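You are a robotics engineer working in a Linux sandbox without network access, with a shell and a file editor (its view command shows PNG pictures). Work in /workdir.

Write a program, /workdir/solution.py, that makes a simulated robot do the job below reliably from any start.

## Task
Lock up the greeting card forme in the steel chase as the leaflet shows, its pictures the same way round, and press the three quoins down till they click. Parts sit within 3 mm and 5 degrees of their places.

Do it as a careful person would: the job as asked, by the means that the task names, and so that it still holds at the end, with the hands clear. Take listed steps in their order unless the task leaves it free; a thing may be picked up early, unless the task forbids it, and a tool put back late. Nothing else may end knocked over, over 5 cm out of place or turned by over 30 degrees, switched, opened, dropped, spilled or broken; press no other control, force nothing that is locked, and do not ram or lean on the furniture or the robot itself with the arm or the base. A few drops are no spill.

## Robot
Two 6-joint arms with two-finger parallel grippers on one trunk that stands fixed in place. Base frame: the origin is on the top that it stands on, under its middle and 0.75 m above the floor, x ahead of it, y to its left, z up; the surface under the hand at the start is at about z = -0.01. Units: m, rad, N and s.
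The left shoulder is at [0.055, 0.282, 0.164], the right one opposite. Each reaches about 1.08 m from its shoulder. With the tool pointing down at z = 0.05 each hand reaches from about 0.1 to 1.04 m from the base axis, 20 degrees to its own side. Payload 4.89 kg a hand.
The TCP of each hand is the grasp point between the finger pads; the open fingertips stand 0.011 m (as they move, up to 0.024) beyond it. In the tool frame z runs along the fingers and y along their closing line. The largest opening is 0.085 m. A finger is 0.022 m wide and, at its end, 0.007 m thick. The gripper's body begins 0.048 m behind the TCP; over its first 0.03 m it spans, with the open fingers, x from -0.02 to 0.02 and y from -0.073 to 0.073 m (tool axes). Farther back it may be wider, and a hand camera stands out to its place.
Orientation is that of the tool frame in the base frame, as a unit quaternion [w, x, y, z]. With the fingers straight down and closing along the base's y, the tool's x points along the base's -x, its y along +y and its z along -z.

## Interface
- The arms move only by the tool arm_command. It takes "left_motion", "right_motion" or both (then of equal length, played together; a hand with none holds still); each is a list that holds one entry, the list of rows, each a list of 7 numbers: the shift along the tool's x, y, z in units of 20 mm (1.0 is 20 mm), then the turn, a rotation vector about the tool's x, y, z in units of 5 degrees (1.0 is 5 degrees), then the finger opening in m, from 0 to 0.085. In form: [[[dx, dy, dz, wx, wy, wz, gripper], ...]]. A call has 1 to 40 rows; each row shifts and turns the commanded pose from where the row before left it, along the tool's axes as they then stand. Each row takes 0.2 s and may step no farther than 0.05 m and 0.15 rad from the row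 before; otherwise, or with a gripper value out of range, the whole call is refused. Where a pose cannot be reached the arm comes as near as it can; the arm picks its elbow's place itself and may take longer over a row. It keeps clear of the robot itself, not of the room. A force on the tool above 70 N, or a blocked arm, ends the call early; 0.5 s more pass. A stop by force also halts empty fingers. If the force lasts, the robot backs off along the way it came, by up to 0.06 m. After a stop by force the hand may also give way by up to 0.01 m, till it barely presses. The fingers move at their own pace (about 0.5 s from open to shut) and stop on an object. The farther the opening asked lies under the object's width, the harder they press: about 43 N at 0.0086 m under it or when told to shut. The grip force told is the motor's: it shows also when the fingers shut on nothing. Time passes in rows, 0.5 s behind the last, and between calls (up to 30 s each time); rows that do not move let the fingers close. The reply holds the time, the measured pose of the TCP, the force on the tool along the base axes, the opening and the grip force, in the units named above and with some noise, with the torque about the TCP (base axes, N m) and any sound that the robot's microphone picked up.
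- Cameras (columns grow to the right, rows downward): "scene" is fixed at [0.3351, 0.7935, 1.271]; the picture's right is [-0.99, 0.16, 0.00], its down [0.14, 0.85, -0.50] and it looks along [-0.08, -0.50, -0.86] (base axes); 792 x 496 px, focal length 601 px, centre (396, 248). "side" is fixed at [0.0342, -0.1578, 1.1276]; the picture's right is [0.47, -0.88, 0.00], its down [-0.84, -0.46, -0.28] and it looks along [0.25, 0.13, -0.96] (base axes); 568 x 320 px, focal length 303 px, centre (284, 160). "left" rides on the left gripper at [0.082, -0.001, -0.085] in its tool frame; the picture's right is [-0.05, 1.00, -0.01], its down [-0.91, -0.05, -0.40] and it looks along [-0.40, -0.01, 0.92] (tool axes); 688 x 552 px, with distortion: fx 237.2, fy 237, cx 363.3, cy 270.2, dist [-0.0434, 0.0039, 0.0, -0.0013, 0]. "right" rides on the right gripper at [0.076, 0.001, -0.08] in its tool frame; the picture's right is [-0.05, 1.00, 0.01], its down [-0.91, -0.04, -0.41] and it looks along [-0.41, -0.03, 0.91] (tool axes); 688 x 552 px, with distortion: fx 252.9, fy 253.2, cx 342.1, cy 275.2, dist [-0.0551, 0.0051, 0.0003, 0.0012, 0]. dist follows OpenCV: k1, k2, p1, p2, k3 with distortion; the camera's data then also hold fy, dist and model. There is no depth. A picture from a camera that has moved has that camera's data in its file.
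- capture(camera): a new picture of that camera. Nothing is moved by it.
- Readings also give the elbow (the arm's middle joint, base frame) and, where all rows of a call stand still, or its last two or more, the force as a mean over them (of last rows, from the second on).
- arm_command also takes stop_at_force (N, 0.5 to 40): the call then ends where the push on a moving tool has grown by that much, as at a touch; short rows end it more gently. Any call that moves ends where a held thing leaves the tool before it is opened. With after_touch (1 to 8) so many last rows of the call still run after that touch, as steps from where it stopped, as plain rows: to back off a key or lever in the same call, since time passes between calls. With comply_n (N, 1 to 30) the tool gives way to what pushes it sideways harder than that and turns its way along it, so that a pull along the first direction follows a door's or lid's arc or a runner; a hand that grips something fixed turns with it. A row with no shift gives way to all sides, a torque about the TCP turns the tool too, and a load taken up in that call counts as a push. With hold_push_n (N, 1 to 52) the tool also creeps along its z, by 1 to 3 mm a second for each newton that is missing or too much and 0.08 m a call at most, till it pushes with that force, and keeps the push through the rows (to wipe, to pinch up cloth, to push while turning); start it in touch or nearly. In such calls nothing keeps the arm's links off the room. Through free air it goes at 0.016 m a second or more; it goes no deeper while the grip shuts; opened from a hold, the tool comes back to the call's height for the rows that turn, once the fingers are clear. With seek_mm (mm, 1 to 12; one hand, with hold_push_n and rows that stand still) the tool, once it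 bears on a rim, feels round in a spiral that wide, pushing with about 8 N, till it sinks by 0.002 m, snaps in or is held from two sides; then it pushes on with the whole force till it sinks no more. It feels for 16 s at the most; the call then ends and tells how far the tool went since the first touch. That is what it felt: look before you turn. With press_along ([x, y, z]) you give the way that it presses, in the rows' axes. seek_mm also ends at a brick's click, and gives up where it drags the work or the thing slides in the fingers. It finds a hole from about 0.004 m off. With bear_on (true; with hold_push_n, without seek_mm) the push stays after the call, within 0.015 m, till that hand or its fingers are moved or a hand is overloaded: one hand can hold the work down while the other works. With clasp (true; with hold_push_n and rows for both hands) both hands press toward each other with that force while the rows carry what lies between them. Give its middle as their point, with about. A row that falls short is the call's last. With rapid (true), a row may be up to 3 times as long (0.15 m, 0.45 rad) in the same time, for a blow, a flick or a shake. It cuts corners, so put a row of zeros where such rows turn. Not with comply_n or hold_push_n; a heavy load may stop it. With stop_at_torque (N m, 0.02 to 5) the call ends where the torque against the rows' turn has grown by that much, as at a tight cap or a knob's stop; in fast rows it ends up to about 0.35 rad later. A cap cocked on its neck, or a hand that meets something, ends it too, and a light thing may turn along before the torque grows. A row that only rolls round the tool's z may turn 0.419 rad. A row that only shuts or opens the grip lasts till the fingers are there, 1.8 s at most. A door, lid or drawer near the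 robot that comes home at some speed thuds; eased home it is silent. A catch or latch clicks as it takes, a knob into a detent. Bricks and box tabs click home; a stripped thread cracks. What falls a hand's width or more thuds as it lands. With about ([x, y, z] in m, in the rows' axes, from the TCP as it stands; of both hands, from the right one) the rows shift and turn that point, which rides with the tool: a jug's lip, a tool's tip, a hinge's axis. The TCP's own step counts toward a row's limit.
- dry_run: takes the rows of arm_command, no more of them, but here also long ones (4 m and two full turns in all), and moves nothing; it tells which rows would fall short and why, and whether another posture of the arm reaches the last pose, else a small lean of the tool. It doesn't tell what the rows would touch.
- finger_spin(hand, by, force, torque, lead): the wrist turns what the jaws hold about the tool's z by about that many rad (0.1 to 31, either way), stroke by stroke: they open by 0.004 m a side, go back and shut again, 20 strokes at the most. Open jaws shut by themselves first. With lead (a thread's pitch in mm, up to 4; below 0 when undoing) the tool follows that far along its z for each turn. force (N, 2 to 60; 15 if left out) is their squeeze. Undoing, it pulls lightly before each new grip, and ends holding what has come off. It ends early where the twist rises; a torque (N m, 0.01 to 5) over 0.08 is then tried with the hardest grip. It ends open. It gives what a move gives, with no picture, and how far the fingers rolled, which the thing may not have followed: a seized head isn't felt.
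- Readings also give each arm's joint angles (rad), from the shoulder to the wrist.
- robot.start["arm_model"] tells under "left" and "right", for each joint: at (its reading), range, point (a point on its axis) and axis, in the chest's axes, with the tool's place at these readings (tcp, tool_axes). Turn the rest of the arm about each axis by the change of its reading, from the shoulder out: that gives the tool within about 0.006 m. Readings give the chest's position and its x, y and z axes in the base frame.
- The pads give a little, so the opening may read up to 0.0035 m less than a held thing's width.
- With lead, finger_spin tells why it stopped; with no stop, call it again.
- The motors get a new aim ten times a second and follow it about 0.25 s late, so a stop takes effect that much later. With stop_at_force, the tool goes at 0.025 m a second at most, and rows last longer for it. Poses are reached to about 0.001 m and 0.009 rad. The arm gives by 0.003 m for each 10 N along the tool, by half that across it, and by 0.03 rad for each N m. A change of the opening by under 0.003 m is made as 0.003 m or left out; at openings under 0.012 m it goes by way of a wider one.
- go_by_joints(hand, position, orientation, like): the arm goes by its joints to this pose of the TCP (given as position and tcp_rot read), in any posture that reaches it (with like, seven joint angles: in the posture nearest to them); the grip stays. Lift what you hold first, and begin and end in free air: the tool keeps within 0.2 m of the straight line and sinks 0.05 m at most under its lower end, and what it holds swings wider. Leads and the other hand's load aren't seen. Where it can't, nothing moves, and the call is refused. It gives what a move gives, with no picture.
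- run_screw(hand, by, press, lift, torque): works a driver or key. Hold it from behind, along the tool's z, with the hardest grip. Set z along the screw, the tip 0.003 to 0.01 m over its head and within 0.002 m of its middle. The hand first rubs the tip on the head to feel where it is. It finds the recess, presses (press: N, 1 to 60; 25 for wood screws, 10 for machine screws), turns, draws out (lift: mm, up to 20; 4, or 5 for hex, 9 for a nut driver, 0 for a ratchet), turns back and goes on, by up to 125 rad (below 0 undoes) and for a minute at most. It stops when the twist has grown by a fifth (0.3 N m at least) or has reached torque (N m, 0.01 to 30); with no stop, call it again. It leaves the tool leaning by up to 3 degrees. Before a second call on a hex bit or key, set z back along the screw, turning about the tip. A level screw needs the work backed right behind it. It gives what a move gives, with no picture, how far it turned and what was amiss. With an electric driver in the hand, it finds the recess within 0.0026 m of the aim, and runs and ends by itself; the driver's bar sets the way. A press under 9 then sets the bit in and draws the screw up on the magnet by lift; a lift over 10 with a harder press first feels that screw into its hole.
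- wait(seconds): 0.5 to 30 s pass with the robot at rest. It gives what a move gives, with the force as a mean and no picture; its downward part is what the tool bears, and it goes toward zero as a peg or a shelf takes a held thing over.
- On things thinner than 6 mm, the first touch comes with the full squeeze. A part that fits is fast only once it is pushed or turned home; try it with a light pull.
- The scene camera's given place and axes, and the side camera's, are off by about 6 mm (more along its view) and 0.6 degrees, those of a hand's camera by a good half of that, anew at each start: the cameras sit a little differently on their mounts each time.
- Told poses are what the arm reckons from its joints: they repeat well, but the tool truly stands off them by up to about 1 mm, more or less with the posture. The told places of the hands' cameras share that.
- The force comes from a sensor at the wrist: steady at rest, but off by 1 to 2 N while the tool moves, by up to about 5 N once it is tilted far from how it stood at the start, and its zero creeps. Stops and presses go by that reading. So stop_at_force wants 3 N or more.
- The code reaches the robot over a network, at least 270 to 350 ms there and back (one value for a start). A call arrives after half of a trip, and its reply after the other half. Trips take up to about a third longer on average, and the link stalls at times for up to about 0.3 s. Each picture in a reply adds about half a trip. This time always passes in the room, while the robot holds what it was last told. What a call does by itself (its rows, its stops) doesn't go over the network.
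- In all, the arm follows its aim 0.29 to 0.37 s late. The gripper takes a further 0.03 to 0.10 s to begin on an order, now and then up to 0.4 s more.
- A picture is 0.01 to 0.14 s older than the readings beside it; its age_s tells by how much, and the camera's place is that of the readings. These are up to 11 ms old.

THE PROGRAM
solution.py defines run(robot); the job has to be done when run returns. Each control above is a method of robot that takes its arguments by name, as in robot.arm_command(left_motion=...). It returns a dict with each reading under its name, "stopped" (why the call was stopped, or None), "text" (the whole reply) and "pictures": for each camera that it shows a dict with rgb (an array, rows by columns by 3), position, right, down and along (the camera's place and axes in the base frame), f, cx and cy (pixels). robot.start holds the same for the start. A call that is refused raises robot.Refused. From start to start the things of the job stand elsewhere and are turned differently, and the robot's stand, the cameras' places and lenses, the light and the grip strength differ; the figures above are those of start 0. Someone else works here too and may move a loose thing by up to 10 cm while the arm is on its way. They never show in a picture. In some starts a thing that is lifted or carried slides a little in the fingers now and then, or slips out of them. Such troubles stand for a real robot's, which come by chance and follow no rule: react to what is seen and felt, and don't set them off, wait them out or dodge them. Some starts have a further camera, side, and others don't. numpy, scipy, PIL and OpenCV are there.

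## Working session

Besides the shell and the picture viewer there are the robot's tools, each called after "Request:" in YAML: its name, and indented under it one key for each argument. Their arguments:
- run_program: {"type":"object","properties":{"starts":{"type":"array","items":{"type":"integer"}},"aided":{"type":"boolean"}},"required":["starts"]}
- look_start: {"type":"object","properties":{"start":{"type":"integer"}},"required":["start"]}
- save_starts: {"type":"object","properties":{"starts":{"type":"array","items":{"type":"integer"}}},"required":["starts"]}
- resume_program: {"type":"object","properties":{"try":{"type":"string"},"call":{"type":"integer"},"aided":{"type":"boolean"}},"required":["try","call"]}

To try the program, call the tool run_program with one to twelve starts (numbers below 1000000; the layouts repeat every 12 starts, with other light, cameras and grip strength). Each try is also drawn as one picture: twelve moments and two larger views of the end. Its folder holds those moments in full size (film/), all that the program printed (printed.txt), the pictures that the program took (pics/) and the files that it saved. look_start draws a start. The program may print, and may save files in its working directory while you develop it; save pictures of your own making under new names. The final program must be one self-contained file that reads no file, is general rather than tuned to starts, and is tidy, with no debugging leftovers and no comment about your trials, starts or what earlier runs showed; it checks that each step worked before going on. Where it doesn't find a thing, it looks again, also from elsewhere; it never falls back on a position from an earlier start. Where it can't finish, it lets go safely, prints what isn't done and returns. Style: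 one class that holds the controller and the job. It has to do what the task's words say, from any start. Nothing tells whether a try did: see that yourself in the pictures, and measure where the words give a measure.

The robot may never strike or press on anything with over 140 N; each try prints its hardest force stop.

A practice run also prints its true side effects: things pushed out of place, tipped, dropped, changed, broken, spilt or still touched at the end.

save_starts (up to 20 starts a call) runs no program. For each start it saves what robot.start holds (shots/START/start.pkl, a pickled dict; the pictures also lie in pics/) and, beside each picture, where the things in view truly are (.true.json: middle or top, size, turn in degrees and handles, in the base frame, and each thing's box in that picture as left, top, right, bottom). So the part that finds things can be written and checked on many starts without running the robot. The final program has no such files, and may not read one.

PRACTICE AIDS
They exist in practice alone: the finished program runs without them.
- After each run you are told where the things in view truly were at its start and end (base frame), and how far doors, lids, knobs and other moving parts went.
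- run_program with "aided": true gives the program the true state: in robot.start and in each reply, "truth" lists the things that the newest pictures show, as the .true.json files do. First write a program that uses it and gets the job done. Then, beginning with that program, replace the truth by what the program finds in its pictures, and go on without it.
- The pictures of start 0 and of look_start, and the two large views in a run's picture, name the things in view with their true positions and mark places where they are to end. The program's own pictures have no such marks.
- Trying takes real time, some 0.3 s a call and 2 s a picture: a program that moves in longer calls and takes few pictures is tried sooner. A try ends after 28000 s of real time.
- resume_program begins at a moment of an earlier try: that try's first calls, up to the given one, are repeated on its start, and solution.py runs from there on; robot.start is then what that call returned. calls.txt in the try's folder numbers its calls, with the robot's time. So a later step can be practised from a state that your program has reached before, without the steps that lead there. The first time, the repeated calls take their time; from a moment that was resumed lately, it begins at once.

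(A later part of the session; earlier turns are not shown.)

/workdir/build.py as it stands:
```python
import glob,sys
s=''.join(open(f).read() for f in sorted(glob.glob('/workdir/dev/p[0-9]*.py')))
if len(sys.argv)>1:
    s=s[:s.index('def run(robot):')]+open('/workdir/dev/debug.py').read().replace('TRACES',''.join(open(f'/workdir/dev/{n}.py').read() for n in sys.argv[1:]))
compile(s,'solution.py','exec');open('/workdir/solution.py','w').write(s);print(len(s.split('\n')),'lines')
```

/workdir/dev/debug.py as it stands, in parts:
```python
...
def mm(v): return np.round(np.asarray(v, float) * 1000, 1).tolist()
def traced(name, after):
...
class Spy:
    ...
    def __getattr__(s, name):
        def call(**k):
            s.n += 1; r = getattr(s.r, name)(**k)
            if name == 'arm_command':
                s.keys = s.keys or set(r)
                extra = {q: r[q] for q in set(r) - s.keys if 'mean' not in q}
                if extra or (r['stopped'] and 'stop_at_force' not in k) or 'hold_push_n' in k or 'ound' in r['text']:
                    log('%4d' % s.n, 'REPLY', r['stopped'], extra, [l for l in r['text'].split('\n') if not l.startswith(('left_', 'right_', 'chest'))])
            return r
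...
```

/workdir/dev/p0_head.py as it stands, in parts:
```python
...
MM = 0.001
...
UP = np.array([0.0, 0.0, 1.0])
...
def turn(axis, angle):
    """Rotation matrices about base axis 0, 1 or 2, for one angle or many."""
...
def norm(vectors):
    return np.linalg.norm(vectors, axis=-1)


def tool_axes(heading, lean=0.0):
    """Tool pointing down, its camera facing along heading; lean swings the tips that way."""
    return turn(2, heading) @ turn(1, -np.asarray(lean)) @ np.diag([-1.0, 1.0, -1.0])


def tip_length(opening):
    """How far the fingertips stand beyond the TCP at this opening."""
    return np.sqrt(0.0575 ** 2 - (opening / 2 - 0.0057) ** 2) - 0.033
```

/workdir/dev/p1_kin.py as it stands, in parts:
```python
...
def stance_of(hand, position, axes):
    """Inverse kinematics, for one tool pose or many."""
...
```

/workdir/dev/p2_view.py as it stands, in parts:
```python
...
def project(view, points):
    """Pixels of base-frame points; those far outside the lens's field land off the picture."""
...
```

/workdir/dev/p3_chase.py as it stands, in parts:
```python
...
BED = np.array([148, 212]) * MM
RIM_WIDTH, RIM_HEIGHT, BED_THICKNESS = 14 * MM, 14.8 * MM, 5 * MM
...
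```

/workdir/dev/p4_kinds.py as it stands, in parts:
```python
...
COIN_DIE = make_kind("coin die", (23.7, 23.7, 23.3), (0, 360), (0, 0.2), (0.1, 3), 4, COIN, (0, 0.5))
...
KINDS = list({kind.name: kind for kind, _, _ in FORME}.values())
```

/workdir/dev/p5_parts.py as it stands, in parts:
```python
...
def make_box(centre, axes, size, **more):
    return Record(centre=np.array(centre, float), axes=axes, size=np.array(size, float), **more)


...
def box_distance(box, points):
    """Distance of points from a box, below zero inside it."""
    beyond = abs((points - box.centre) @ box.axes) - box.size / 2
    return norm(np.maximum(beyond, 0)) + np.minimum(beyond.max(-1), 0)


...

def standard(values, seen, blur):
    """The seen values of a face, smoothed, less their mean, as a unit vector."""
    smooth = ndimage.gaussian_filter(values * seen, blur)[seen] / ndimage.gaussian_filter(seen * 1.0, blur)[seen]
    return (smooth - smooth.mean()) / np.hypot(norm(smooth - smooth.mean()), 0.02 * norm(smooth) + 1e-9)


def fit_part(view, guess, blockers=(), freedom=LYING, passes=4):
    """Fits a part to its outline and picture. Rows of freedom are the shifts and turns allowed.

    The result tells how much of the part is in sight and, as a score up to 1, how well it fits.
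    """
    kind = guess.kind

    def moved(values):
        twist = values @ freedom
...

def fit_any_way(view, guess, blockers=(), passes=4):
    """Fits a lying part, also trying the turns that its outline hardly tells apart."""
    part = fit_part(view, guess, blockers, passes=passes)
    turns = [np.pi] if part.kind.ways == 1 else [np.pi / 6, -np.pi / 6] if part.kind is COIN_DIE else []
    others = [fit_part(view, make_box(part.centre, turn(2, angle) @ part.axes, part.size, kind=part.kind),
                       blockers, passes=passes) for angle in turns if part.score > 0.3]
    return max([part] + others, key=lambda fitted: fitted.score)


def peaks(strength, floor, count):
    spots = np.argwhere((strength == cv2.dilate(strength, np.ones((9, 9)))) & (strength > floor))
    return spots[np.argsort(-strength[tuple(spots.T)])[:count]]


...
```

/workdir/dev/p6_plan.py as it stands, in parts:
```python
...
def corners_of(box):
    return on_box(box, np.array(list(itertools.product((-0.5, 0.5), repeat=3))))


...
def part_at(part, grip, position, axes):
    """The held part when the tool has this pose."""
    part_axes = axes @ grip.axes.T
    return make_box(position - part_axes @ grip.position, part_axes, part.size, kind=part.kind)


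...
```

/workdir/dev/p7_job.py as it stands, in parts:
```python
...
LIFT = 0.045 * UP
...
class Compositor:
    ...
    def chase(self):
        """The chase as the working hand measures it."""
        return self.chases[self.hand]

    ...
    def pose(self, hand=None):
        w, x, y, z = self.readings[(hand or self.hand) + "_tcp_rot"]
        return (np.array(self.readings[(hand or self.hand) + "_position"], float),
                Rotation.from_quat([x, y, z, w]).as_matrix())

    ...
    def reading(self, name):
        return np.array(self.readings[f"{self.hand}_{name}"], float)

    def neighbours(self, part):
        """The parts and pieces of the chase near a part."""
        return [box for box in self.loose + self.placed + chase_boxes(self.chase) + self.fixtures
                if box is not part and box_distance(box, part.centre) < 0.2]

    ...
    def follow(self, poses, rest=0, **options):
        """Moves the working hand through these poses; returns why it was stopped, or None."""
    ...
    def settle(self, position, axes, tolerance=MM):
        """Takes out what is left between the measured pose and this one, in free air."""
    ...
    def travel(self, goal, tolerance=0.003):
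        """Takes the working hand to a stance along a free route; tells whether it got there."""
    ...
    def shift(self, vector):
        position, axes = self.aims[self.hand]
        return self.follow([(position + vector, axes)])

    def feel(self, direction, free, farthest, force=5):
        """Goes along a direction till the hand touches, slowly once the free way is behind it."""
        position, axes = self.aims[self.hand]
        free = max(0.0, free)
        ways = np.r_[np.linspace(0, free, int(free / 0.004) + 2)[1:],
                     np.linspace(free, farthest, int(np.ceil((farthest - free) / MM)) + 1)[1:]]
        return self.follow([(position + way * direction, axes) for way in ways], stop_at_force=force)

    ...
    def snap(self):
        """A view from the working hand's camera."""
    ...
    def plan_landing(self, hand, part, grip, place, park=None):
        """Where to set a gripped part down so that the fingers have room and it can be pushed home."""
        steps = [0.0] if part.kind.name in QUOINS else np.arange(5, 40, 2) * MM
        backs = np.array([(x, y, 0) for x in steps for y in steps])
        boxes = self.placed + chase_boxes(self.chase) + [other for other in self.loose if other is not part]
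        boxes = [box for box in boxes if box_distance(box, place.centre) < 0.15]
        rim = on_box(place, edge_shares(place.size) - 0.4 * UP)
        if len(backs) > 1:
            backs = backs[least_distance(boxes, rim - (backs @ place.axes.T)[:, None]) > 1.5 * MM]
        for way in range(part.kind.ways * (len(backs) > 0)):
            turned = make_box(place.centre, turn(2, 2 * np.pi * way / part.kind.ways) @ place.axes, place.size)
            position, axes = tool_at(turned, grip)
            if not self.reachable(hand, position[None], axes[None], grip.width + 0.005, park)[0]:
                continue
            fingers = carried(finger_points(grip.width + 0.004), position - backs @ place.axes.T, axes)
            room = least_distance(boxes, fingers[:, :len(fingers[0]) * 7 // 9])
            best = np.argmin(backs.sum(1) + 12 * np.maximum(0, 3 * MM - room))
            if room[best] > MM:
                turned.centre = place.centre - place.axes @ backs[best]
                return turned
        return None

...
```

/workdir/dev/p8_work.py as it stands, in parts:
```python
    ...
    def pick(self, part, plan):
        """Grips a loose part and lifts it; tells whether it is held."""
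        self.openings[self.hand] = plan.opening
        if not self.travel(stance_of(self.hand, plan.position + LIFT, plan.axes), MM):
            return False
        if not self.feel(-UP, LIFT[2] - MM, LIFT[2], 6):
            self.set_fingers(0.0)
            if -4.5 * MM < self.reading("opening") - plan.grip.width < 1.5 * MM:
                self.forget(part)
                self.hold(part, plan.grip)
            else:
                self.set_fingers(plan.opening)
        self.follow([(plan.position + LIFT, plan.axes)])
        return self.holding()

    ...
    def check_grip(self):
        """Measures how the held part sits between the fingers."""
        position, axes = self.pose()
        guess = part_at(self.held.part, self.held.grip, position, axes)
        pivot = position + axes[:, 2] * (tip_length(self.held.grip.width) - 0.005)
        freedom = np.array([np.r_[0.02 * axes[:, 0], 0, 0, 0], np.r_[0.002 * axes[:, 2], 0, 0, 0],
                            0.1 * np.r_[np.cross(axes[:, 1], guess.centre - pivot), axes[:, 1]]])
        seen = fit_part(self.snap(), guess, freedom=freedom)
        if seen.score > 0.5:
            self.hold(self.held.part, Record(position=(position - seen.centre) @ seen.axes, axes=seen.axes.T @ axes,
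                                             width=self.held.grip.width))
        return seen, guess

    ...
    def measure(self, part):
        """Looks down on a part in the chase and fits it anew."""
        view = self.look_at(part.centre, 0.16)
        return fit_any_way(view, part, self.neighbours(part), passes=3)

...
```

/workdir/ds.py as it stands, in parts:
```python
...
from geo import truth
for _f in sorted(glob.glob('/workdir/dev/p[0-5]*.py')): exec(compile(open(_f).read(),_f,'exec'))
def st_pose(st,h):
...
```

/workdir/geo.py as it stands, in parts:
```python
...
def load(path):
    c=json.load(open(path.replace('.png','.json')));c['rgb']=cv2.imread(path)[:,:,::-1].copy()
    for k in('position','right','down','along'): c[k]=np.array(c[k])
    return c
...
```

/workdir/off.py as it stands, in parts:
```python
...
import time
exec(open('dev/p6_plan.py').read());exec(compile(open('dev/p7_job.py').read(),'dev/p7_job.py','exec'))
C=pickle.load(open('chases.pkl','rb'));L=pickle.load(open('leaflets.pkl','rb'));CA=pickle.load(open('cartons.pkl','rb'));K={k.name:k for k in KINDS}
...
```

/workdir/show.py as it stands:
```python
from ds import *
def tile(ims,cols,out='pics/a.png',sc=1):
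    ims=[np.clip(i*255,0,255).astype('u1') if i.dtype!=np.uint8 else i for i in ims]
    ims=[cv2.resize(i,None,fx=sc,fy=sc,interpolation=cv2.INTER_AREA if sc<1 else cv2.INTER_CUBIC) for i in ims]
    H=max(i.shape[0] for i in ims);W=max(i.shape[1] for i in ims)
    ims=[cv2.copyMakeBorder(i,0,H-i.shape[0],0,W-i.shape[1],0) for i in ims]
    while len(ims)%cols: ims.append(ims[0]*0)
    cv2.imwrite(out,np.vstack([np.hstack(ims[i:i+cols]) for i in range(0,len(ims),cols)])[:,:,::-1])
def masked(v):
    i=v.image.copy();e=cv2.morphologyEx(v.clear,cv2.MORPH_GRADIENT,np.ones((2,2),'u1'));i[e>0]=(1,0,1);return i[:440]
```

Request:
run_program:
  starts: [6]

```text
start 6: the program ran to its end; ended at 1131 s after 450 calls; force stops 0; side effects: none; picture: runs/009_start6/film.png
truly, at the start (base frame, m): long wooden stick middle [0.15, -0.093, -0.001], turned -106.0 degrees; copper lantern die middle [0.134, 0.185, 0.002], turned 176.0 degrees; green spacer middle [0.278, -0.285, 0.0], turned 120.0 degrees; big brass die middle [0.35, -0.456, 0.002], turned -37.0 degrees; green spacer middle [0.204, -0.268, 0.0], turned 96.0 degrees; copper lantern die middle [0.319, 0.156, 0.002], turned 115.0 degrees; long wooden stick middle [0.415, 0.285, -0.001], turned -93.0 degrees; black quad middle [0.463, -0.097, 0.0], turned -116.0 degrees; long brass die middle [0.37, -0.227, 0.002], turned 68.0 degrees; small coin die middle [0.447, -0.347, 0.002], turned -107.0 degrees; black quad middle [0.465, -0.202, 0.0], turned 14.0 degrees; long wooden stick middle [0.332, 0.349, -0.001], turned -53.0 degrees; dark side stick middle [0.456, 0.071, -0.001], turned 163.0 degrees; red spring quoin middle [0.441, -0.022, 0.0], turned 174.0 degrees; red spring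 quoin middle [0.457, -0.405, 0.0], turned -67.0 degrees; blue spring quoin middle [0.41, 0.14, 0.0], turned -95.0 degrees
truly, at the end (base frame, m): long wooden stick middle [0.272, -0.074, 0.003], turned -87.0 degrees; copper lantern die middle [0.334, 0.031, 0.006], turned -87.0 degrees; green spacer middle [0.335, 0.006, 0.004], turned 93.0 degrees; big brass die middle [0.337, -0.031, 0.006], turned -87.0 degrees; green spacer middle [0.339, -0.069, 0.004], turned 93.0 degrees; copper lantern die middle [0.341, -0.093, 0.006], turned -87.0 degrees; long wooden stick middle [0.367, -0.03, 0.003], turned 93.0 degrees; black quad middle [0.285, 0.034, 0.004], turned -177.0 degrees; long brass die middle [0.288, -0.023, 0.006], turned -87.0 degrees; small coin die middle [0.291, -0.08, 0.006], turned -87.0 degrees; black quad middle [0.295, -0.102, 0.007], turned -87.0 degrees; long wooden stick middle [0.307, -0.034, 0.003], turned -87.0 degrees; dark side stick middle [0.456, 0.071, -0.001], turned 163.0 degrees; red spring quoin middle [0.441, -0.022, 0.0], turned 174.0 degrees; red spring quoin middle [0.457, -0.405, 0.0], turned -67.0 degrees; blue spring quoin middle [0.41, 0.14, 0.0], turned -95.0 degrees
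Traceback (most recent call last):
  File "solution.py", line 1389, in run
    try: job.work()
         ~~~~~~~~^^
  File "solution.py", line 1323, in work
    if not self.fetch(self.place_of(index)):
           ~~~~~~~~~~^^^^^^^^^^^^^^^^^^^^^^
  File "solution.py", line 1230, in fetch
    raise RuntimeError(f"the {place.kind.name} cannot be gripped")
RuntimeError: the side stick cannot be gripped

calls 450 pictures 85 cpu 290 clock 1131.0
```

```bash
cd /workdir; cut -c1-170 runs/009_start6/log.txt | sed -n '1,22p;85,135p'; ls runs/009_start6/pics | tail -3
```

```text
   2 REPLY None {"right joints allow a turn about the tool's z of": [3.142, -2.793]} ['clock: 3.1', "right joints allow a turn about the tool's z of: [3.142, -2.793]"]
   3 REPLY None {"right joints allow a turn about the tool's z of": [2.967, -2.967]} ['clock: 8.6', "right joints allow a turn about the tool's z of: [2.967, -2.967]"]
  20 REPLY stopped in row 17 (left hand): the force on the tool changed by as much as was asked; the commanded pose now lies on the row's line, as far along as the tool g
  21 l calibrate [305.8, -54.3, -5.3] yaw 3.30 scale 0.9473 score 0.95 n 7 (6s)
  29 REPLY None {"right joints allow a turn about the tool's z of": [2.443, -3.491]} ['clock: 93.5', "right joints allow a turn about the tool's z of: [2.443, -3.491]"]
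  31 REPLY None {"right joints allow a turn about the tool's z of": [1.222, -4.712]} ['clock: 101.4', "right joints allow a turn about the tool's z of: [1.222, -4.712]"]
  33 REPLY None {"right joints allow a turn about the tool's z of": [2.618, -3.316]} ['clock: 104.7', "right joints allow a turn about the tool's z of: [2.618, -3.316]"]
  35 REPLY None {"right joints allow a turn about the tool's z of": [2.269, -3.665]} ['clock: 107.1', "right joints allow a turn about the tool's z of: [2.269, -3.665]"]
  37 REPLY None {"right joints allow a turn about the tool's z of": [4.189, -1.745]} ['clock: 111.1', "right joints allow a turn about the tool's z of: [4.189, -1.745]"]
  39 REPLY None {"right joints allow a turn about the tool's z of": [3.84, -2.094]} ['clock: 113.6', "right joints allow a turn about the tool's z of: [3.84, -2.094]"]
  41 REPLY None {"right joints allow a turn about the tool's z of": [5.236, -0.698]} ['clock: 117.4', "right joints allow a turn about the tool's z of: [5.236, -0.698]"]
  43 REPLY None {"right joints allow a turn about the tool's z of": [4.014, -2.094]} ['clock: 121.6', "right joints allow a turn about the tool's z of: [4.014, -2.094]"]
  44 REPLY stopped in row 15 (right hand): the force on the tool changed by as much as was asked; the commanded pose now lies on the row's line, as far along as the tool 
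  45 REPLY None {"right joints allow a turn about the tool's z of": [4.014, -2.094]} ['clock: 126.7', "right joints allow a turn about the tool's z of: [4.014, -2.094]"]
  45 r calibrate [305.9, -54.3, -5.1] yaw 3.39 scale 0.9502 score 0.96 n 7 (6s)
  46 REPLY None {"right joints allow a turn about the tool's z of": [4.189, -1.745]} ['clock: 130.2', "right joints allow a turn about the tool's z of: [4.189, -1.745]"]
  48 REPLY None {"right joints allow a turn about the tool's z of": [2.793, -3.142]} ['clock: 136.1', "right joints allow a turn about the tool's z of: [2.793, -3.142]"]
  50 REPLY None {"right joints allow a turn about the tool's z of": [2.618, -3.491]} ['clock: 139.6', "right joints allow a turn about the tool's z of: [2.618, -3.491]"]
  51 r survey [] n=16 fixtures 3 (50s)
  52 REPLY None {"right joints allow a turn about the tool's z of": [0.349, -5.585]} ['clock: 164.1', "right joints allow a turn about the tool's z of: [0.349, -5.585]"]
  53 r look_closely long stick True [414.5, 285.2, -2.2] score 0.96 cost 1.8 
  54 REPLY None {"right joints allow a turn about the tool's z of": [0.524, -5.585]} ['clock: 168.3', "right joints allow a turn about the tool's z of: [0.524, -5.585]"]
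 107 r push 0 True [1.3, 1.1, 0.0] 
 108 REPLY None {"right joints allow a turn about the tool's z of": [4.189, -1.745]} ['clock: 294.1', "right joints allow a turn about the tool's z of: [4.189, -1.745]"]
 109 r measure score 0.96 sight 1.00 moved [-1.2, -1.4, 0.0] yaw 0.0 
 109 r seat True [0.0, -0.3, 0.0] 
 110 REPLY None {"right joints allow a turn about the tool's z of": [3.491, -2.443]} ['clock: 298.5', "right joints allow a turn about the tool's z of: [3.491, -2.443]"]
 111 r look_closely green spacer True [278.7, -284.3, -1.3] score 0.96 cost 1.5 
 112 REPLY None {"right joints allow a turn about the tool's z of": [3.491, -2.443]} ['clock: 302.3', "right joints allow a turn about the tool's z of: [3.491, -2.443]"]
 113 REPLY None {"right joints allow a turn about the tool's z of": [3.491, -2.443]} ['clock: 306.1', "right joints allow a turn about the tool's z of: [3.491, -2.443]"]
 114 REPLY None {"right joints allow a turn about the tool's z of": [3.491, -2.443]} ['clock: 307.6', "right joints allow a turn about the tool's z of: [3.491, -2.443]"]
 115 REPLY None {"right joints allow a turn about the tool's z of": [3.491, -2.443]} ['clock: 308.8', "right joints allow a turn about the tool's z of: [3.491, -2.443]"]
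 115 r pick True open-width -0.2 force 80.5 
 116 REPLY None {"right joints allow a turn about the tool's z of": [2.269, -3.665]} ['clock: 312.2', "right joints allow a turn about the tool's z of: [2.269, -3.665]"]
 117 REPLY None {"right joints allow a turn about the tool's z of": [2.269, -3.665]} ['clock: 313.7', "right joints allow a turn about the tool's z of: [2.269, -3.665]"]
 118 r check_grip score 0.53 sight 0.56 shift [-9.3, 0.0, -0.1] turn 3.3 
 119 REPLY None {"right joints allow a turn about the tool's z of": [2.269, -3.665]} ['clock: 315.5', "right joints allow a turn about the tool's z of: [2.269, -3.665]"]
 120 REPLY None {"right joints allow a turn about the tool's z of": [2.269, -3.665]} ['clock: 316.9', "right joints allow a turn about the tool's z of: [2.269, -3.665]"]
 121 REPLY stopped in row 16 (right hand): the force on the tool changed by as much as was asked; the commanded pose now lies on the row's line, as far along as the tool 
 122 REPLY None {"right joints allow a turn about the tool's z of": [2.269, -3.665]} ['clock: 322.4', "right joints allow a turn about the tool's z of: [2.269, -3.665]"]
 123 REPLY None {"right joints allow a turn about the tool's z of": [2.269, -3.665]} ['clock: 323.5', "right joints allow a turn about the tool's z of: [2.269, -3.665]"]
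 123 r set_down at [-5.0, -23.0, 0.0] off [-0.2, -0.3, 1.5] 
 124 REPLY None {"right joints allow a turn about the tool's z of": [2.443, -3.665]} ['clock: 325.7', "right joints allow a turn about the tool's z of: [2.443, -3.665]"]
 125 r measure score 0.29 sight 1.00 moved [3.1, -0.3, 0.0] yaw 0.1 
 126 REPLY None {"right joints allow a turn about the tool's z of": [2.443, -3.491]} ['clock: 327.9', "right joints allow a turn about the tool's z of: [2.443, -3.491]"]
 127 REPLY None {"right joints allow a turn about the tool's z of": [2.443, -3.491]} ['clock: 330.6', "right joints allow a turn about the tool's z of: [2.443, -3.491]"]
 128 REPLY stopped in row 13 (right hand): the force on the tool changed by as much as was asked; the commanded pose now lies on the row's line, as far along as the tool 
 129 REPLY None {"right joints allow a turn about the tool's z of": [2.269, -3.665]} ['clock: 335.8', "right joints allow a turn about the tool's z of: [2.269, -3.665]"]
 129 r push 1 True [-1.9, 1.3, 0.0] 
 130 REPLY None {"right joints allow a turn about the tool's z of": [3.84, -2.094]} ['clock: 339.3', "right joints allow a turn about the tool's z of: [3.84, -2.094]"]
 131 REPLY stopped in row 7 (right hand): the force on the tool changed by as much as was asked; the commanded pose now lies on the row's line, as far along as the tool g
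 132 REPLY None {"right joints allow a turn about the tool's z of": [3.84, -2.094]} ['clock: 343.2', "right joints allow a turn about the tool's z of: [3.84, -2.094]"]
 132 r push 0 False [-1.9, 1.3, 0.0] 
 133 REPLY None {"right joints allow a turn about the tool's z of": [4.189, -1.745]} ['clock: 345.0', "right joints allow a turn about the tool's z of: [4.189, -1.745]"]
 134 r measure score 0.29 sight 1.00 moved [2.1, -1.7, 0.0] yaw -0.8 
 134 r seat True [0.2, -0.3, 0.0] 
 135 REPLY None {"right joints allow a turn about the tool's z of": [2.967, -2.967]} ['clock: 350.9', "right joints allow a turn about the tool's z of: [2.967, -2.967]"]
 136 r look_closely big die True [351.1, -456.4, 0.8] score 0.98 cost 1.5 
 137 REPLY None {"right joints allow a turn about the tool's z of": [2.967, -2.967]} ['clock: 353.8', "right joints allow a turn about the tool's z of: [2.967, -2.967]"]
 138 REPLY None {"right joints allow a turn about the tool's z of": [2.967, -2.967]} ['clock: 357.6', "right joints allow a turn about the tool's z of: [2.967, -2.967]"]
 139 REPLY None {"right joints allow a turn about the tool's z of": [2.967, -2.967]} ['clock: 359.4', "right joints allow a turn about the tool's z of: [2.967, -2.967]"]
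 140 REPLY stopped in row 1 (right hand): the held thing left the tool; the commanded pose is now the measured one {'stopped in row 1 (right hand)': 'the held thing left 
 140 r pick False open-width -45.1 force 40.9 
 141 REPLY None {"right joints allow a turn about the tool's z of": [0.0, -5.934]} ['clock: 366.2', "right joints allow a turn about the tool's z of: [0.0, -5.934]"]
 143 REPLY None {"right joints allow a turn about the tool's z of": [2.967, -2.967]} ['clock: 373.7', "right joints allow a turn about the tool's z of: [2.967, -2.967]"]
 144 r look_closely big die True [344.5, -449.6, 1.0] score 0.97 cost 1.5 
 145 REPLY None {"right joints allow a turn about the tool's z of": [2.967, -2.967]} ['clock: 377.3', "right joints allow a turn about the tool's z of: [2.967, -2.967]"]
 146 REPLY None {"right joints allow a turn about the tool's z of": [2.967, -2.967]} ['clock: 381.1', "right joints allow a turn about the tool's z of: [2.967, -2.967]"]
 147 REPLY None {"right joints allow a turn about the tool's z of": [2.967, -2.967]} ['clock: 382.7', "right joints allow a turn about the tool's z of: [2.967, -2.967]"]
 148 REPLY None {"right joints allow a turn about the tool's z of": [2.967, -2.967]} ['clock: 383.9', "right joints allow a turn about the tool's z of: [2.967, -2.967]"]
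 148 r pick True open-width 0.1 force 79.3 
 149 REPLY None {"right joints allow a turn about the tool's z of": [0.873, -5.236]} ['clock: 388.8', "right joints allow a turn about the tool's z of: [0.873, -5.236]"]
 150 r check_grip score 0.88 sight 0.67 shift [2.4, 0.0, -1.9] turn 3.6 
480_left.png
492_left.json
492_left.png
```

View /workdir/runs/009_start6/film.png

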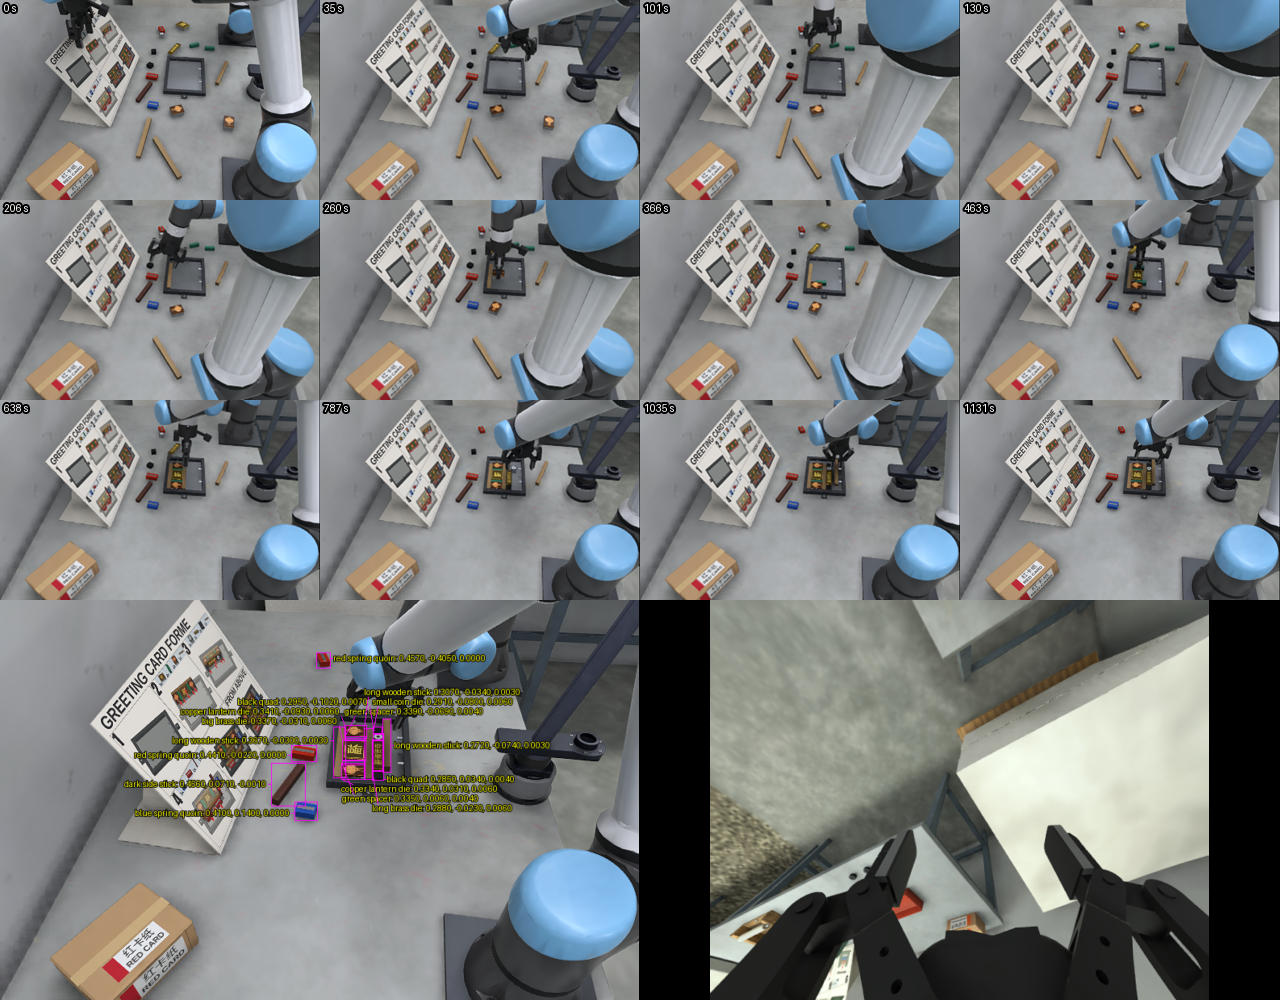

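```bash
cd /workdir; grep -v REPLY runs/009_start6/log.txt | grep -v -e look_closely -e Traceback| cut -c1-110 | sed -n '4,200p' | sed 's/score //; s/sight //; s/, / /g' | head -110; grep "left the tool" runs/009_start6/log.txt | cut -c1-60; grep "^  20" runs/009_start6/log.txt | cut -c1-700
```

```text
  58 r pick True open-width -0.2 force 80.7 
  61 r check_grip 0.84 0.77 shift [0.1 0.0 -1.9] turn -0.0 
  65 r set_down at [-19.0 -5.0 0.0] off [0.3 0.8 1.1] 
  67 r measure 0.67 0.75 moved [0.3 0.7 0.0] yaw 0.1 
  72 r push 0 True [0.9 -4.3 0.0] 
  76 r push 1 True [0.9 1.2 0.0] 
  78 r measure 0.96 1.00 moved [-1.3 -0.9 0.0] yaw -0.1 
  78 r seat True [-0.4 0.2 0.0] 
  84 r pick False open-width -33.8 force 65.1 
  90 r pick True open-width -0.2 force 80.6 
  92 r check_grip 0.77 0.73 shift [-0.2 0.0 -0.6] turn -4.9 
  96 r set_down at [-5.0 -19.0 0.0] off [0.1 0.0 2.9] 
  98 r measure 0.69 1.00 moved [-0.5 -0.2 0.0] yaw 0.2 
 103 r push 1 True [-5.5 1.1 0.0] 
 107 r push 0 True [1.3 1.1 0.0] 
 109 r measure 0.96 1.00 moved [-1.2 -1.4 0.0] yaw 0.0 
 109 r seat True [0.0 -0.3 0.0] 
 115 r pick True open-width -0.2 force 80.5 
 118 r check_grip 0.53 0.56 shift [-9.3 0.0 -0.1] turn 3.3 
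 123 r set_down at [-5.0 -23.0 0.0] off [-0.2 -0.3 1.5] 
 125 r measure 0.29 1.00 moved [3.1 -0.3 0.0] yaw 0.1 
 129 r push 1 True [-1.9 1.3 0.0] 
 132 r push 0 False [-1.9 1.3 0.0] 
 134 r measure 0.29 1.00 moved [2.1 -1.7 0.0] yaw -0.8 
 134 r seat True [0.2 -0.3 0.0] 
 140 r pick False open-width -45.1 force 40.9 
 148 r pick True open-width 0.1 force 79.3 
 150 r check_grip 0.88 0.67 shift [2.4 0.0 -1.9] turn 3.6 
 154 r set_down at [-21.0 -5.0 0.0] off [0.6 -0.4 3.4] 
 156 r measure 0.88 1.00 moved [0.6 -1.1 0.0] yaw 0.2 
 160 r push 0 True [1.1 -6.1 0.0] 
 164 r push 1 True [1.1 2.0 0.0] 
 166 r measure 0.78 1.00 moved [-1.4 -1.1 0.0] yaw 0.5 
 166 r seat True [-0.2 0.9 0.0] 
 174 l pick True open-width -0.2 force 80.7 
 177 l check_grip 0.61 0.46 shift [0.5 -0.0 0.2] turn 1.7 
 181 l set_down at [-5.0 -21.0 0.0] off [-0.5 -0.4 3.3] 
 183 l measure 0.96 1.00 moved [-0.8 -0.5 0.0] yaw -0.1 
 187 l push 1 True [-5.8 2.1 0.0] 
 191 l push 0 True [1.4 2.1 0.0] 
 193 l measure 0.94 1.00 moved [-1.3 -1.0 0.0] yaw 0.1 
 193 l seat True [0.2 1.0 0.0] 
 199 l pick True open-width -0.3 force 80.9 
 202 l check_grip 0.80 0.50 shift [1.1 0.0 -0.0] turn 0.9 
 206 l set_down at [-13.0 -19.0 0.0] off [-1.2 0.5 1.7] 
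 208 l measure 0.65 1.00 moved [0.7 0.0 0.0] yaw -180.0 
 212 l push 1 True [-12.3 2.5 0.0] 
 216 l push 0 True [1.5 2.5 0.0] 
 218 l measure 0.62 1.00 moved [-1.2 -1.7 0.0] yaw -179.5 
 222 l push 0 True [1.3 0.8 0.0] 
 226 l push 1 True [1.3 2.4 0.0] 
 228 l measure 0.65 1.00 moved [-0.7 -1.5 0.0] yaw -179.2 
 232 l push 0 True [1.3 0.9 0.0] 
 236 l push 1 True [1.3 2.3 0.0] 
 238 l measure 0.88 1.00 moved [-1.0 -0.9 0.0] yaw 0.5 
 238 l seat True [0.3 1.4 0.0] 
 245 l pick True open-width -0.2 force 80.2 
 248 l check_grip 0.64 0.58 shift [-0.5 0.0 0.0] turn -0.3 
 252 l set_down at [-23.0 -5.0 0.0] off [-0.0 -1.0 -0.6] 
 254 l measure 0.66 0.71 moved [-0.2 -0.5 0.0] yaw -0.2 
 258 l push 0 True [1.5 -5.5 0.0] 
 262 l push 1 True [1.5 0.6 0.0] 
 264 l measure 0.88 0.94 moved [-1.4 -0.7 0.0] yaw -0.0 
 264 l seat True [0.1 -0.0 0.0] 
 270 l pick True open-width 0.0 force 80.3 
 272 l check_grip 0.62 0.50 shift [-1.8 -0.0 1.0] turn -2.6 
 278 l set_down at [-5.0 -19.0 0.0] off [0.5 -0.1 -0.9] 
 280 l measure 0.86 1.00 moved [-1.1 -0.4 0.0] yaw -0.0 
 284 l push 1 True [-6.1 1.1 0.0] 
 288 l push 0 True [2.0 1.1 0.0] 
 290 l measure 0.96 1.00 moved [-0.8 -0.4 0.0] yaw 0.1 
 290 l seat True [1.2 0.6 0.0] 
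 297 l pick True open-width 0.0 force 79.4 
 299 l check_grip 0.71 0.54 shift [-0.3 -0.0 -0.2] turn 0.2 
 303 l set_down at [-19.0 -7.0 0.0] off [0.5 -0.1 0.0] 
 305 l measure 0.72 0.92 moved [0.8 -0.7 0.0] yaw 0.5 
 309 l push 0 True [1.9 -7.7 0.0] 
 313 l push 1 True [1.9 1.4 0.0] 
 315 l measure 0.76 1.00 moved [-2.1 -1.0 0.0] yaw 0.2 
 315 l seat True [-0.2 0.4 0.0] 
 321 l pick True open-width -0.0 force 80.6 
 323 l check_grip 0.74 0.46 shift [-0.4 -0.0 0.6] turn 0.2 
 327 l set_down at [-19.0 -5.0 0.0] off [0.1 -0.4 -0.2] 
 329 l measure 0.89 1.00 moved [-0.1 -1.0 0.0] yaw 0.5 
 333 l push 0 True [2.1 -6.0 0.0] 
 337 l push 1 True [2.1 1.4 0.0] 
 339 l measure 0.87 1.00 moved [-1.7 -1.1 0.0] yaw 0.7 
 339 l seat True [0.4 0.3 0.0] 
 345 l pick False open-width -22.5 force 64.7 
 361 l pick True open-width 0.0 force 80.5 
 363 l check_grip 0.62 0.50 shift [-4.5 0.0 1.4] turn -0.7 
 367 l set_down at [-21.0 -5.0 0.0] off [-1.1 -0.3 -2.1] 
 369 l measure 0.36 1.00 moved [-3.9 -0.1 0.0] yaw -0.2 
 373 l push 0 False [6.4 -5.1 0.0] 
 377 l push 1 True [6.4 1.0 0.0] 
 379 l measure 0.25 1.00 moved [-1.5 -0.7 0.0] yaw 0.1 
 379 l seat True [4.9 0.2 0.0] 
 385 l pick False open-width -14.9 force 64.3 
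 393 l pick True open-width -0.2 force 80.6 
 394 l travel FAILED [-0.96  0.55  0.31  0.   -0.    2.59] 
 394 l set_down LOST 
 402 l pick True open-width -0.2 force 80.7 
 404 l check_grip 0.52 0.31 shift [-0.5 0.0 -0.5] turn -1.2 
 408 l set_down at [-11.0 -39.0 0.0] off [0.0 0.2 0.6] 
 410 l measure 0.67 0.71 moved [0.4 0.3 0.0] yaw 0.0 
 414 l push 1 False [-10.6 -38.7 0.0] 
 419 l push 0 True [2.1 -38.7 0.0] 
 421 l measure 0.66 0.54 moved [-0.8 0.0 0.0] yaw 0.1 
 424 l push 1 False [1.3 -38.7 0.0] 
 429 l push 0 True [2.2 -38.7 0.0] 
  84 REPLY stopped in row 1 (right hand): the held thing lef
 140 REPLY stopped in row 1 (right hand): the held thing lef
 345 REPLY stopped in row 1 (left hand): the held thing left
 385 REPLY stopped in row 1 (left hand): the held thing left
 394 REPLY stopped in row 9 (left hand): the held thing left
  20 REPLY stopped in row 17 (left hand): the force on the tool changed by as much as was asked; the commanded pose now lies on the row's line, as far along as the tool got {'stopped in row 17 (left hand)': "the force on the tool changed by as much as was asked; the commanded pose now lies on the row's line, as far along as the tool got"} ['clock: 48.0', "left joints allow a turn about the tool's z of: [2.269, -3.665]", "stopped in row 17 (left hand): the force on the tool changed by as much as was asked; the commanded pose now lies on the row's line, as far along as the tool got"]
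```

```bash
cd /workdir; sed -i "s/if 'mean' not in q}/if 'mean' not in q and 'allow' not in q and 'stopped' not in q}/; s/if not l.startswith(('left_', 'right_', 'chest'))/if not l.startswith(('left', 'right', 'chest', 'clock', 'stopped'))/" dev/debug.py
sed -i 's#dev/p\[0-5\]#dev/p[0-6]#' ds.py
cat > rv.py <<'E'
from show import *
K={k.name:k for k in KINDS}
def views(run):
    out={}
    for d in pickle.load(open(glob.glob(f'/workdir/runs/{run}/views.pkl')[0],'rb')):
        v=Record(**d);v.image=cv2.imdecode(v.image,1).astype('f4')/255;v.clear=cv2.imdecode(v.clear,0)
        for k in('placed','loose'): setattr(v,k,[make_box(c,a,s,kind=K[n]) for n,c,a,s in d[k]])
        if v.held: v.grip=Record(**v.held[2]);v.part=part_at(Record(kind=K[v.held[0]],size=v.held[1]),v.grip,*v.pose)
        out[v.n]=v
    return out
def crop(v,centre,r,boxes=(),px=300,text=''):
    c=project(v,centre);r=int(r*v.lens[0,0]/norm(centre-v.position));k=px/(2*r+1)
    im=v.image*(0.7+0.3*v.clear[...,None])/v.white.mean()*0.5;im=cv2.resize(cv2.getRectSubPix(np.clip(im*255,0,255).astype('u1'),(2*r+1,)*2,tuple(c)),(px,px),interpolation=cv2.INTER_CUBIC)
    for b,col in zip(boxes,itertools.cycle([(0,255,255),(255,0,255),(255,255,0)])):
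        for i,u in enumerate(project(v,corners_of(b))): cv2.circle(im,tuple(((u-c)*k+px/2).astype(int)),1+i%2,col,-1)
    cv2.putText(im,f'{v.n} {text}',(2,12),0,0.42,(255,255,0));return im
E
cat > a1.py <<'E'
from rv import *
V=views('009_start6');ims=[]
for n in(92,118,150,177,248,272,323,363,404,299): v=V[n];ims.append(crop(v,v.part.centre,0.05,[v.part]))
for n in(125,134,208,379,421): v=V[n];ims.append(crop(v,v.position-[0,0,.15],0.06))
tile(ims,5)
E
python a1.py
```

```text
(no output)
```

View /workdir/pics/a.png

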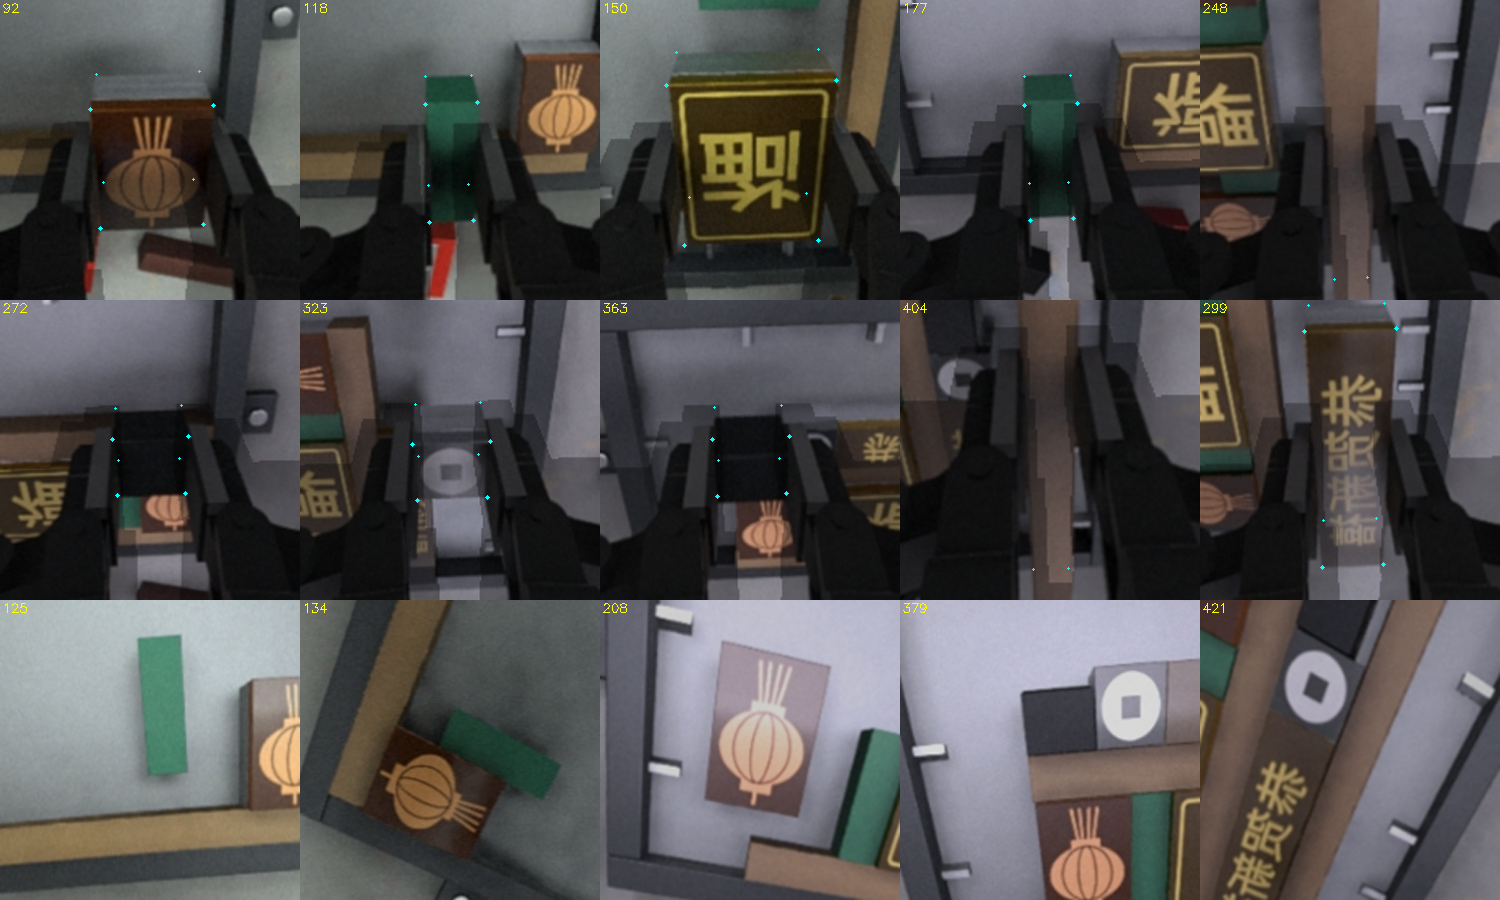

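```bash
cd /workdir; python - <<'E'
p='dev/p5_parts.py';s=open(p).read()
s=s.replace('''    beyond = abs((points - box.centre) @ box.axes) - box.size / 2
    return norm(np.maximum(beyond, 0)) + np.minimum(beyond.max(-1), 0)''','''    flat = np.reshape(points, (-1, 3))
    beyond = abs(box.axes.T @ flat.T - (box.centre @ box.axes)[:, None]) - box.size[:, None] / 2
    distance = np.sqrt((np.maximum(beyond, 0) ** 2).sum(0)) + np.minimum(beyond.max(0), 0)
    return distance.reshape(np.shape(points)[:-1])''')
a=s.index('def standard(');b=s.index('def fit_part(')
s=s[:a]+'''def standard(values, seen, blur):
    """The seen values of a face as a unit vector, smoothed and rid of broad glare."""
    fine, broad = (cv2.GaussianBlur(np.float64(values * seen), None, sigma)[seen]
                   / cv2.GaussianBlur(np.float64(seen), None, sigma)[seen] for sigma in (blur, 4 + 2 * blur))
    return (fine - broad) / np.hypot(norm(fine - broad), 0.015 * norm(fine) + 1e-9)


'''+s[b:]
a=s.index('def fit_any_way(');b=s.index('def peaks(')
s=s[:a]+'''def fit_near(view, guess, blockers=()):
    """The best fit of a lying part near a guess, also in turns that its outline hardly tells apart."""
    def better(best, shift, angle, passes):
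        start = make_box(guess.centre + guess.axes @ shift, turn(2, angle) @ guess.axes, guess.size, kind=guess.kind)
        other = fit_part(view, start, blockers, passes=passes)
        return other if other.score > best.score + 0.02 else best

    best = fit_part(view, guess, blockers, passes=2)
    if best.sight and best.score < 0.85:
        best = better(best, np.zeros(3), 0, 4)
    guess = best
    for angle in [np.pi] if best.kind.ways == 1 else [0.5, -0.5] if best.kind is COIN_DIE else []:
        if 0.3 < best.score < 0.92:
            best = better(best, np.zeros(3), angle, 3)
    return best


'''+s[b:]
s=s.replace('fit_any_way','fit_near')
open(p,'w').write(s)
p='dev/p7_job.py';s=open(p).read()
s=s.replace('fit_any_way','fit_near')
s=s.replace('''        if len(backs) > 1:
''','''        if len(backs) > 1:
            rim = np.vstack([rim, place.centre + 2 * MM * UP - (place.axes * (place.size / 2 + 0.012)).T[:2]])
''')
open(p,'w').write(s)
p='dev/p8_work.py';s=open(p).read()
s=s.replace('fit_any_way(view, part, self.neighbours(part), passes=3)','fit_near(view, part, self.neighbours(part))')
s=s.replace("seen = fit_part(self.snap(), guess, freedom=freedom)","seen = fit_part(self.snap(), guess, freedom=freedom, passes=2)")
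s=s.replace("self.follow([(plan.position + LIFT, plan.axes)])","self.follow([(plan.position + LIFT * share, plan.axes) for share in np.linspace(0, 1, 8)[1:] ** 1.5])")
open(p,'w').write(s)
p='dev/debug.py';s=open(p).read()
s=s.replace("            if name == 'arm_command':","            s.truth = r.get('truth', [])\n            if name == 'arm_command':")
open(p,'w').write(s)
E
cat > dev/finger.py <<'E'
def probe(s, r):
    A = turn(2, s.chase.yaw); k = s.chase.scale; R = tool_axes(s.chase.yaw + 1.57); out = []
    for opening in (0.02, 0.05):
        s.openings[s.hand] = opening
        for depth in (2, 4, 5.5, 7, 8.5, 10, 12.5):
            p = s.chase.centre + A @ [BED[0] / 2 * k - opening / 2 - 0.02, 0, RIM_HEIGHT * k - depth * MM + tip_length(opening)]
            if depth == 2: s.travel(stance_of(s.hand, p + LIFT, R), MM)
            s.follow([(p, R)]); s.settle(p, R, 0.0006); s.feel(A[:, 0], 0, 0.016, 4); q = s.pose()[0]; o = s.reading('opening')
            out.append(mm([depth * MM - (q - p)[2], 0.02 - (q - p) @ A[:, 0] - (o - opening) / 2]) + [round(float(s.reading('contact_force')[0]))]); s.follow([(p, R)])
        s.shift(LIFT)
    print(out)
traced('survey', probe)
E
python build.py traces finger; export OMP_NUM_THREADS=1 OPENBLAS_NUM_THREADS=1; python t2.py survey,calib,close; echo; python t3.py
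```

```text
1418 lines
2 1.73; 3 2.02; 4 1.99; 5 2.06; 8 2.48; 9 2.2; 
big die       80 miss 0 good [0.73 0.81 0.9  0.94] bad 441 [0.47 0.47 0.47 0.48 0.54 0.58] e [0.9 2.2] a [0.2 0.8]
black quad    204 miss 0 good [0.38 0.73 0.88 0.96] bad 652 [0.57 0.63 0.64 0.64 0.65 0.71] e [0.8 2.6] a [0.3 3.3]
blue quoin    115 miss 0 good [0.81 0.9  0.93 0.95] bad 10 [0.12 0.12 0.16 0.17 0.34 0.57] e [0.8 2.7] a [0.3 0.8]
coin die      83 miss 1 good [0.68 0.73 0.78 0.85] bad 155 [0.6  0.6  0.61 0.62 0.79 0.8 ] e [0.7 1.5] a [1.3 4.3]
green spacer  222 miss 0 good [0.38 0.83 0.96 0.96] bad 10 [0.22 0.23 0.24 0.28 0.32 0.37] e [0.9 2.8] a [0.3 1.1]
lantern die   210 miss 1 good [0.66 0.9  0.93 0.96] bad 964 [0.51 0.51 0.52 0.53 0.53 0.61] e [0.6 2.5] a [0.3 0.9]
long die      75 miss 2 good [0.86 0.89 0.93 0.95] bad 372 [0.59 0.6  0.6  0.62 0.63 0.63] e [0.7 1.5] a [0.6 1.1]
long stick    190 miss 0 good [0.17 0.54 0.83 0.96] bad 274 [0.61 0.64 0.67 0.68 0.8  0.8 ] e [0.7 2.6] a [0.2 1.1]
red quoin     175 miss 0 good [0.84 0.9  0.94 0.96] bad 84 [0.5  0.52 0.59 0.59 0.63 0.65] e [0.7 2.8] a [0.3 1. ]
side stick    95 miss 0 good [0.39 0.79 0.9  0.96] bad 86 [0.35 0.37 0.39 0.39 0.41 0.42] e [0.8 1.7] a [0.2 1. ]
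```

Request:
run_program:
  starts: [11]
  aided: true

```text
start 11: the program ran to its end; ended at 1183 s after 479 calls; force stops 0; side effects: fq front1 is still touched; picture: runs/010_start11/film.png
truly, at the start (base frame, m): long wooden stick middle [0.352, 0.212, 0.003], turned -162.0 degrees; copper lantern die middle [0.146, 0.232, 0.006], turned 118.0 degrees; green spacer middle [0.108, -0.255, 0.004], turned 77.0 degrees; big brass die middle [0.442, -0.327, 0.006], turned -40.0 degrees; green spacer middle [0.197, -0.256, 0.004], turned -82.0 degrees; copper lantern die middle [0.301, -0.559, 0.006], turned -132.0 degrees; long wooden stick middle [0.343, 0.082, 0.003], turned -97.0 degrees; black quad middle [0.439, -0.103, 0.004], turned -119.0 degrees; long brass die middle [0.516, -0.276, 0.006], turned 72.0 degrees; small coin die middle [0.286, -0.274, 0.006], turned 179.0 degrees; black quad middle [0.344, -0.482, 0.004], turned -135.0 degrees; long wooden stick middle [0.165, 0.013, 0.003], turned 96.0 degrees; dark side stick middle [0.109, -0.11, 0.003], turned -17.0 degrees; red spring quoin middle [0.195, 0.144, 0.004], turned 48.0 degrees; red spring quoin middle [0.416, -0.206, 0.004], turned -107.0 degrees; blue spring quoin middle [0.434, 0.315, 0.004], turned 110.0 degrees
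truly, at the end (base frame, m): long wooden stick middle [0.357, -0.095, 0.008], turned 97.0 degrees; copper lantern die middle [0.32, -0.036, 0.01], turned -83.0 degrees; green spacer middle [0.332, -0.136, 0.008], turned -83.0 degrees; big brass die middle [0.327, -0.098, 0.01], turned -83.0 degrees; green spacer middle [0.323, -0.06, 0.008], turned -83.0 degrees; copper lantern die middle [0.334, -0.161, 0.01], turned -83.0 degrees; long wooden stick middle [0.259, -0.107, 0.007], turned -83.0 degrees; black quad middle [0.27, -0.036, 0.008], turned -173.0 degrees; long brass die middle [0.277, -0.093, 0.01], turned -83.0 degrees; small coin die middle [0.283, -0.15, 0.01], turned -173.0 degrees; black quad middle [0.286, -0.173, 0.008], turned -173.0 degrees; long wooden stick middle [0.297, -0.102, 0.007], turned 97.0 degrees; dark side stick middle [0.318, -0.188, 0.007], turned -83.0 degrees; red spring quoin middle [0.195, 0.144, 0.004], turned 48.0 degrees; red spring quoin middle [0.232, -0.07, 0.053], turned 96.0 degrees; blue spring quoin middle [0.434, 0.315, 0.004], turned 110.0 degrees
[[2.8, 4.4, -2], [4.4, 4.4, -2], [5.6, 4.0, -3], [6.4, 11.9, -2], [8.4, 11.7, -3], [9.6, 12.8, -3], [13.0, 13.7, -2], [2.9, 4.1, -2], [4.4, 4.3, -3], [5.8, 3.5, -3], [6.4, 11.8, -2], [8.8, 3.8, -4], [9.9, 13.3, -2], [11.8, 13.6, -2]]
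))
  File "solution.py", line 1361, in new
    t = time.process_time(); r = old(self, *a, **k)
                                 ~~~^^^^^^^^^^^^^^^
  File "solution.py", line 1261, in set_down
    position, axes = tool_at(landing, self.held.grip)
                     ~~~~~~~^^^^^^^^^^^^^^^^^^^^^^^^^
  File "solution.py", line 810, in tool_at
    return part.centre + part.axes @ grip.position, part.axes @ grip.axes
           ^^^^^^^^^^^
AttributeError: 'NoneType' object has no attribute 'centre'

calls 479 pictures 80 cpu 136 clock 1182.1
```

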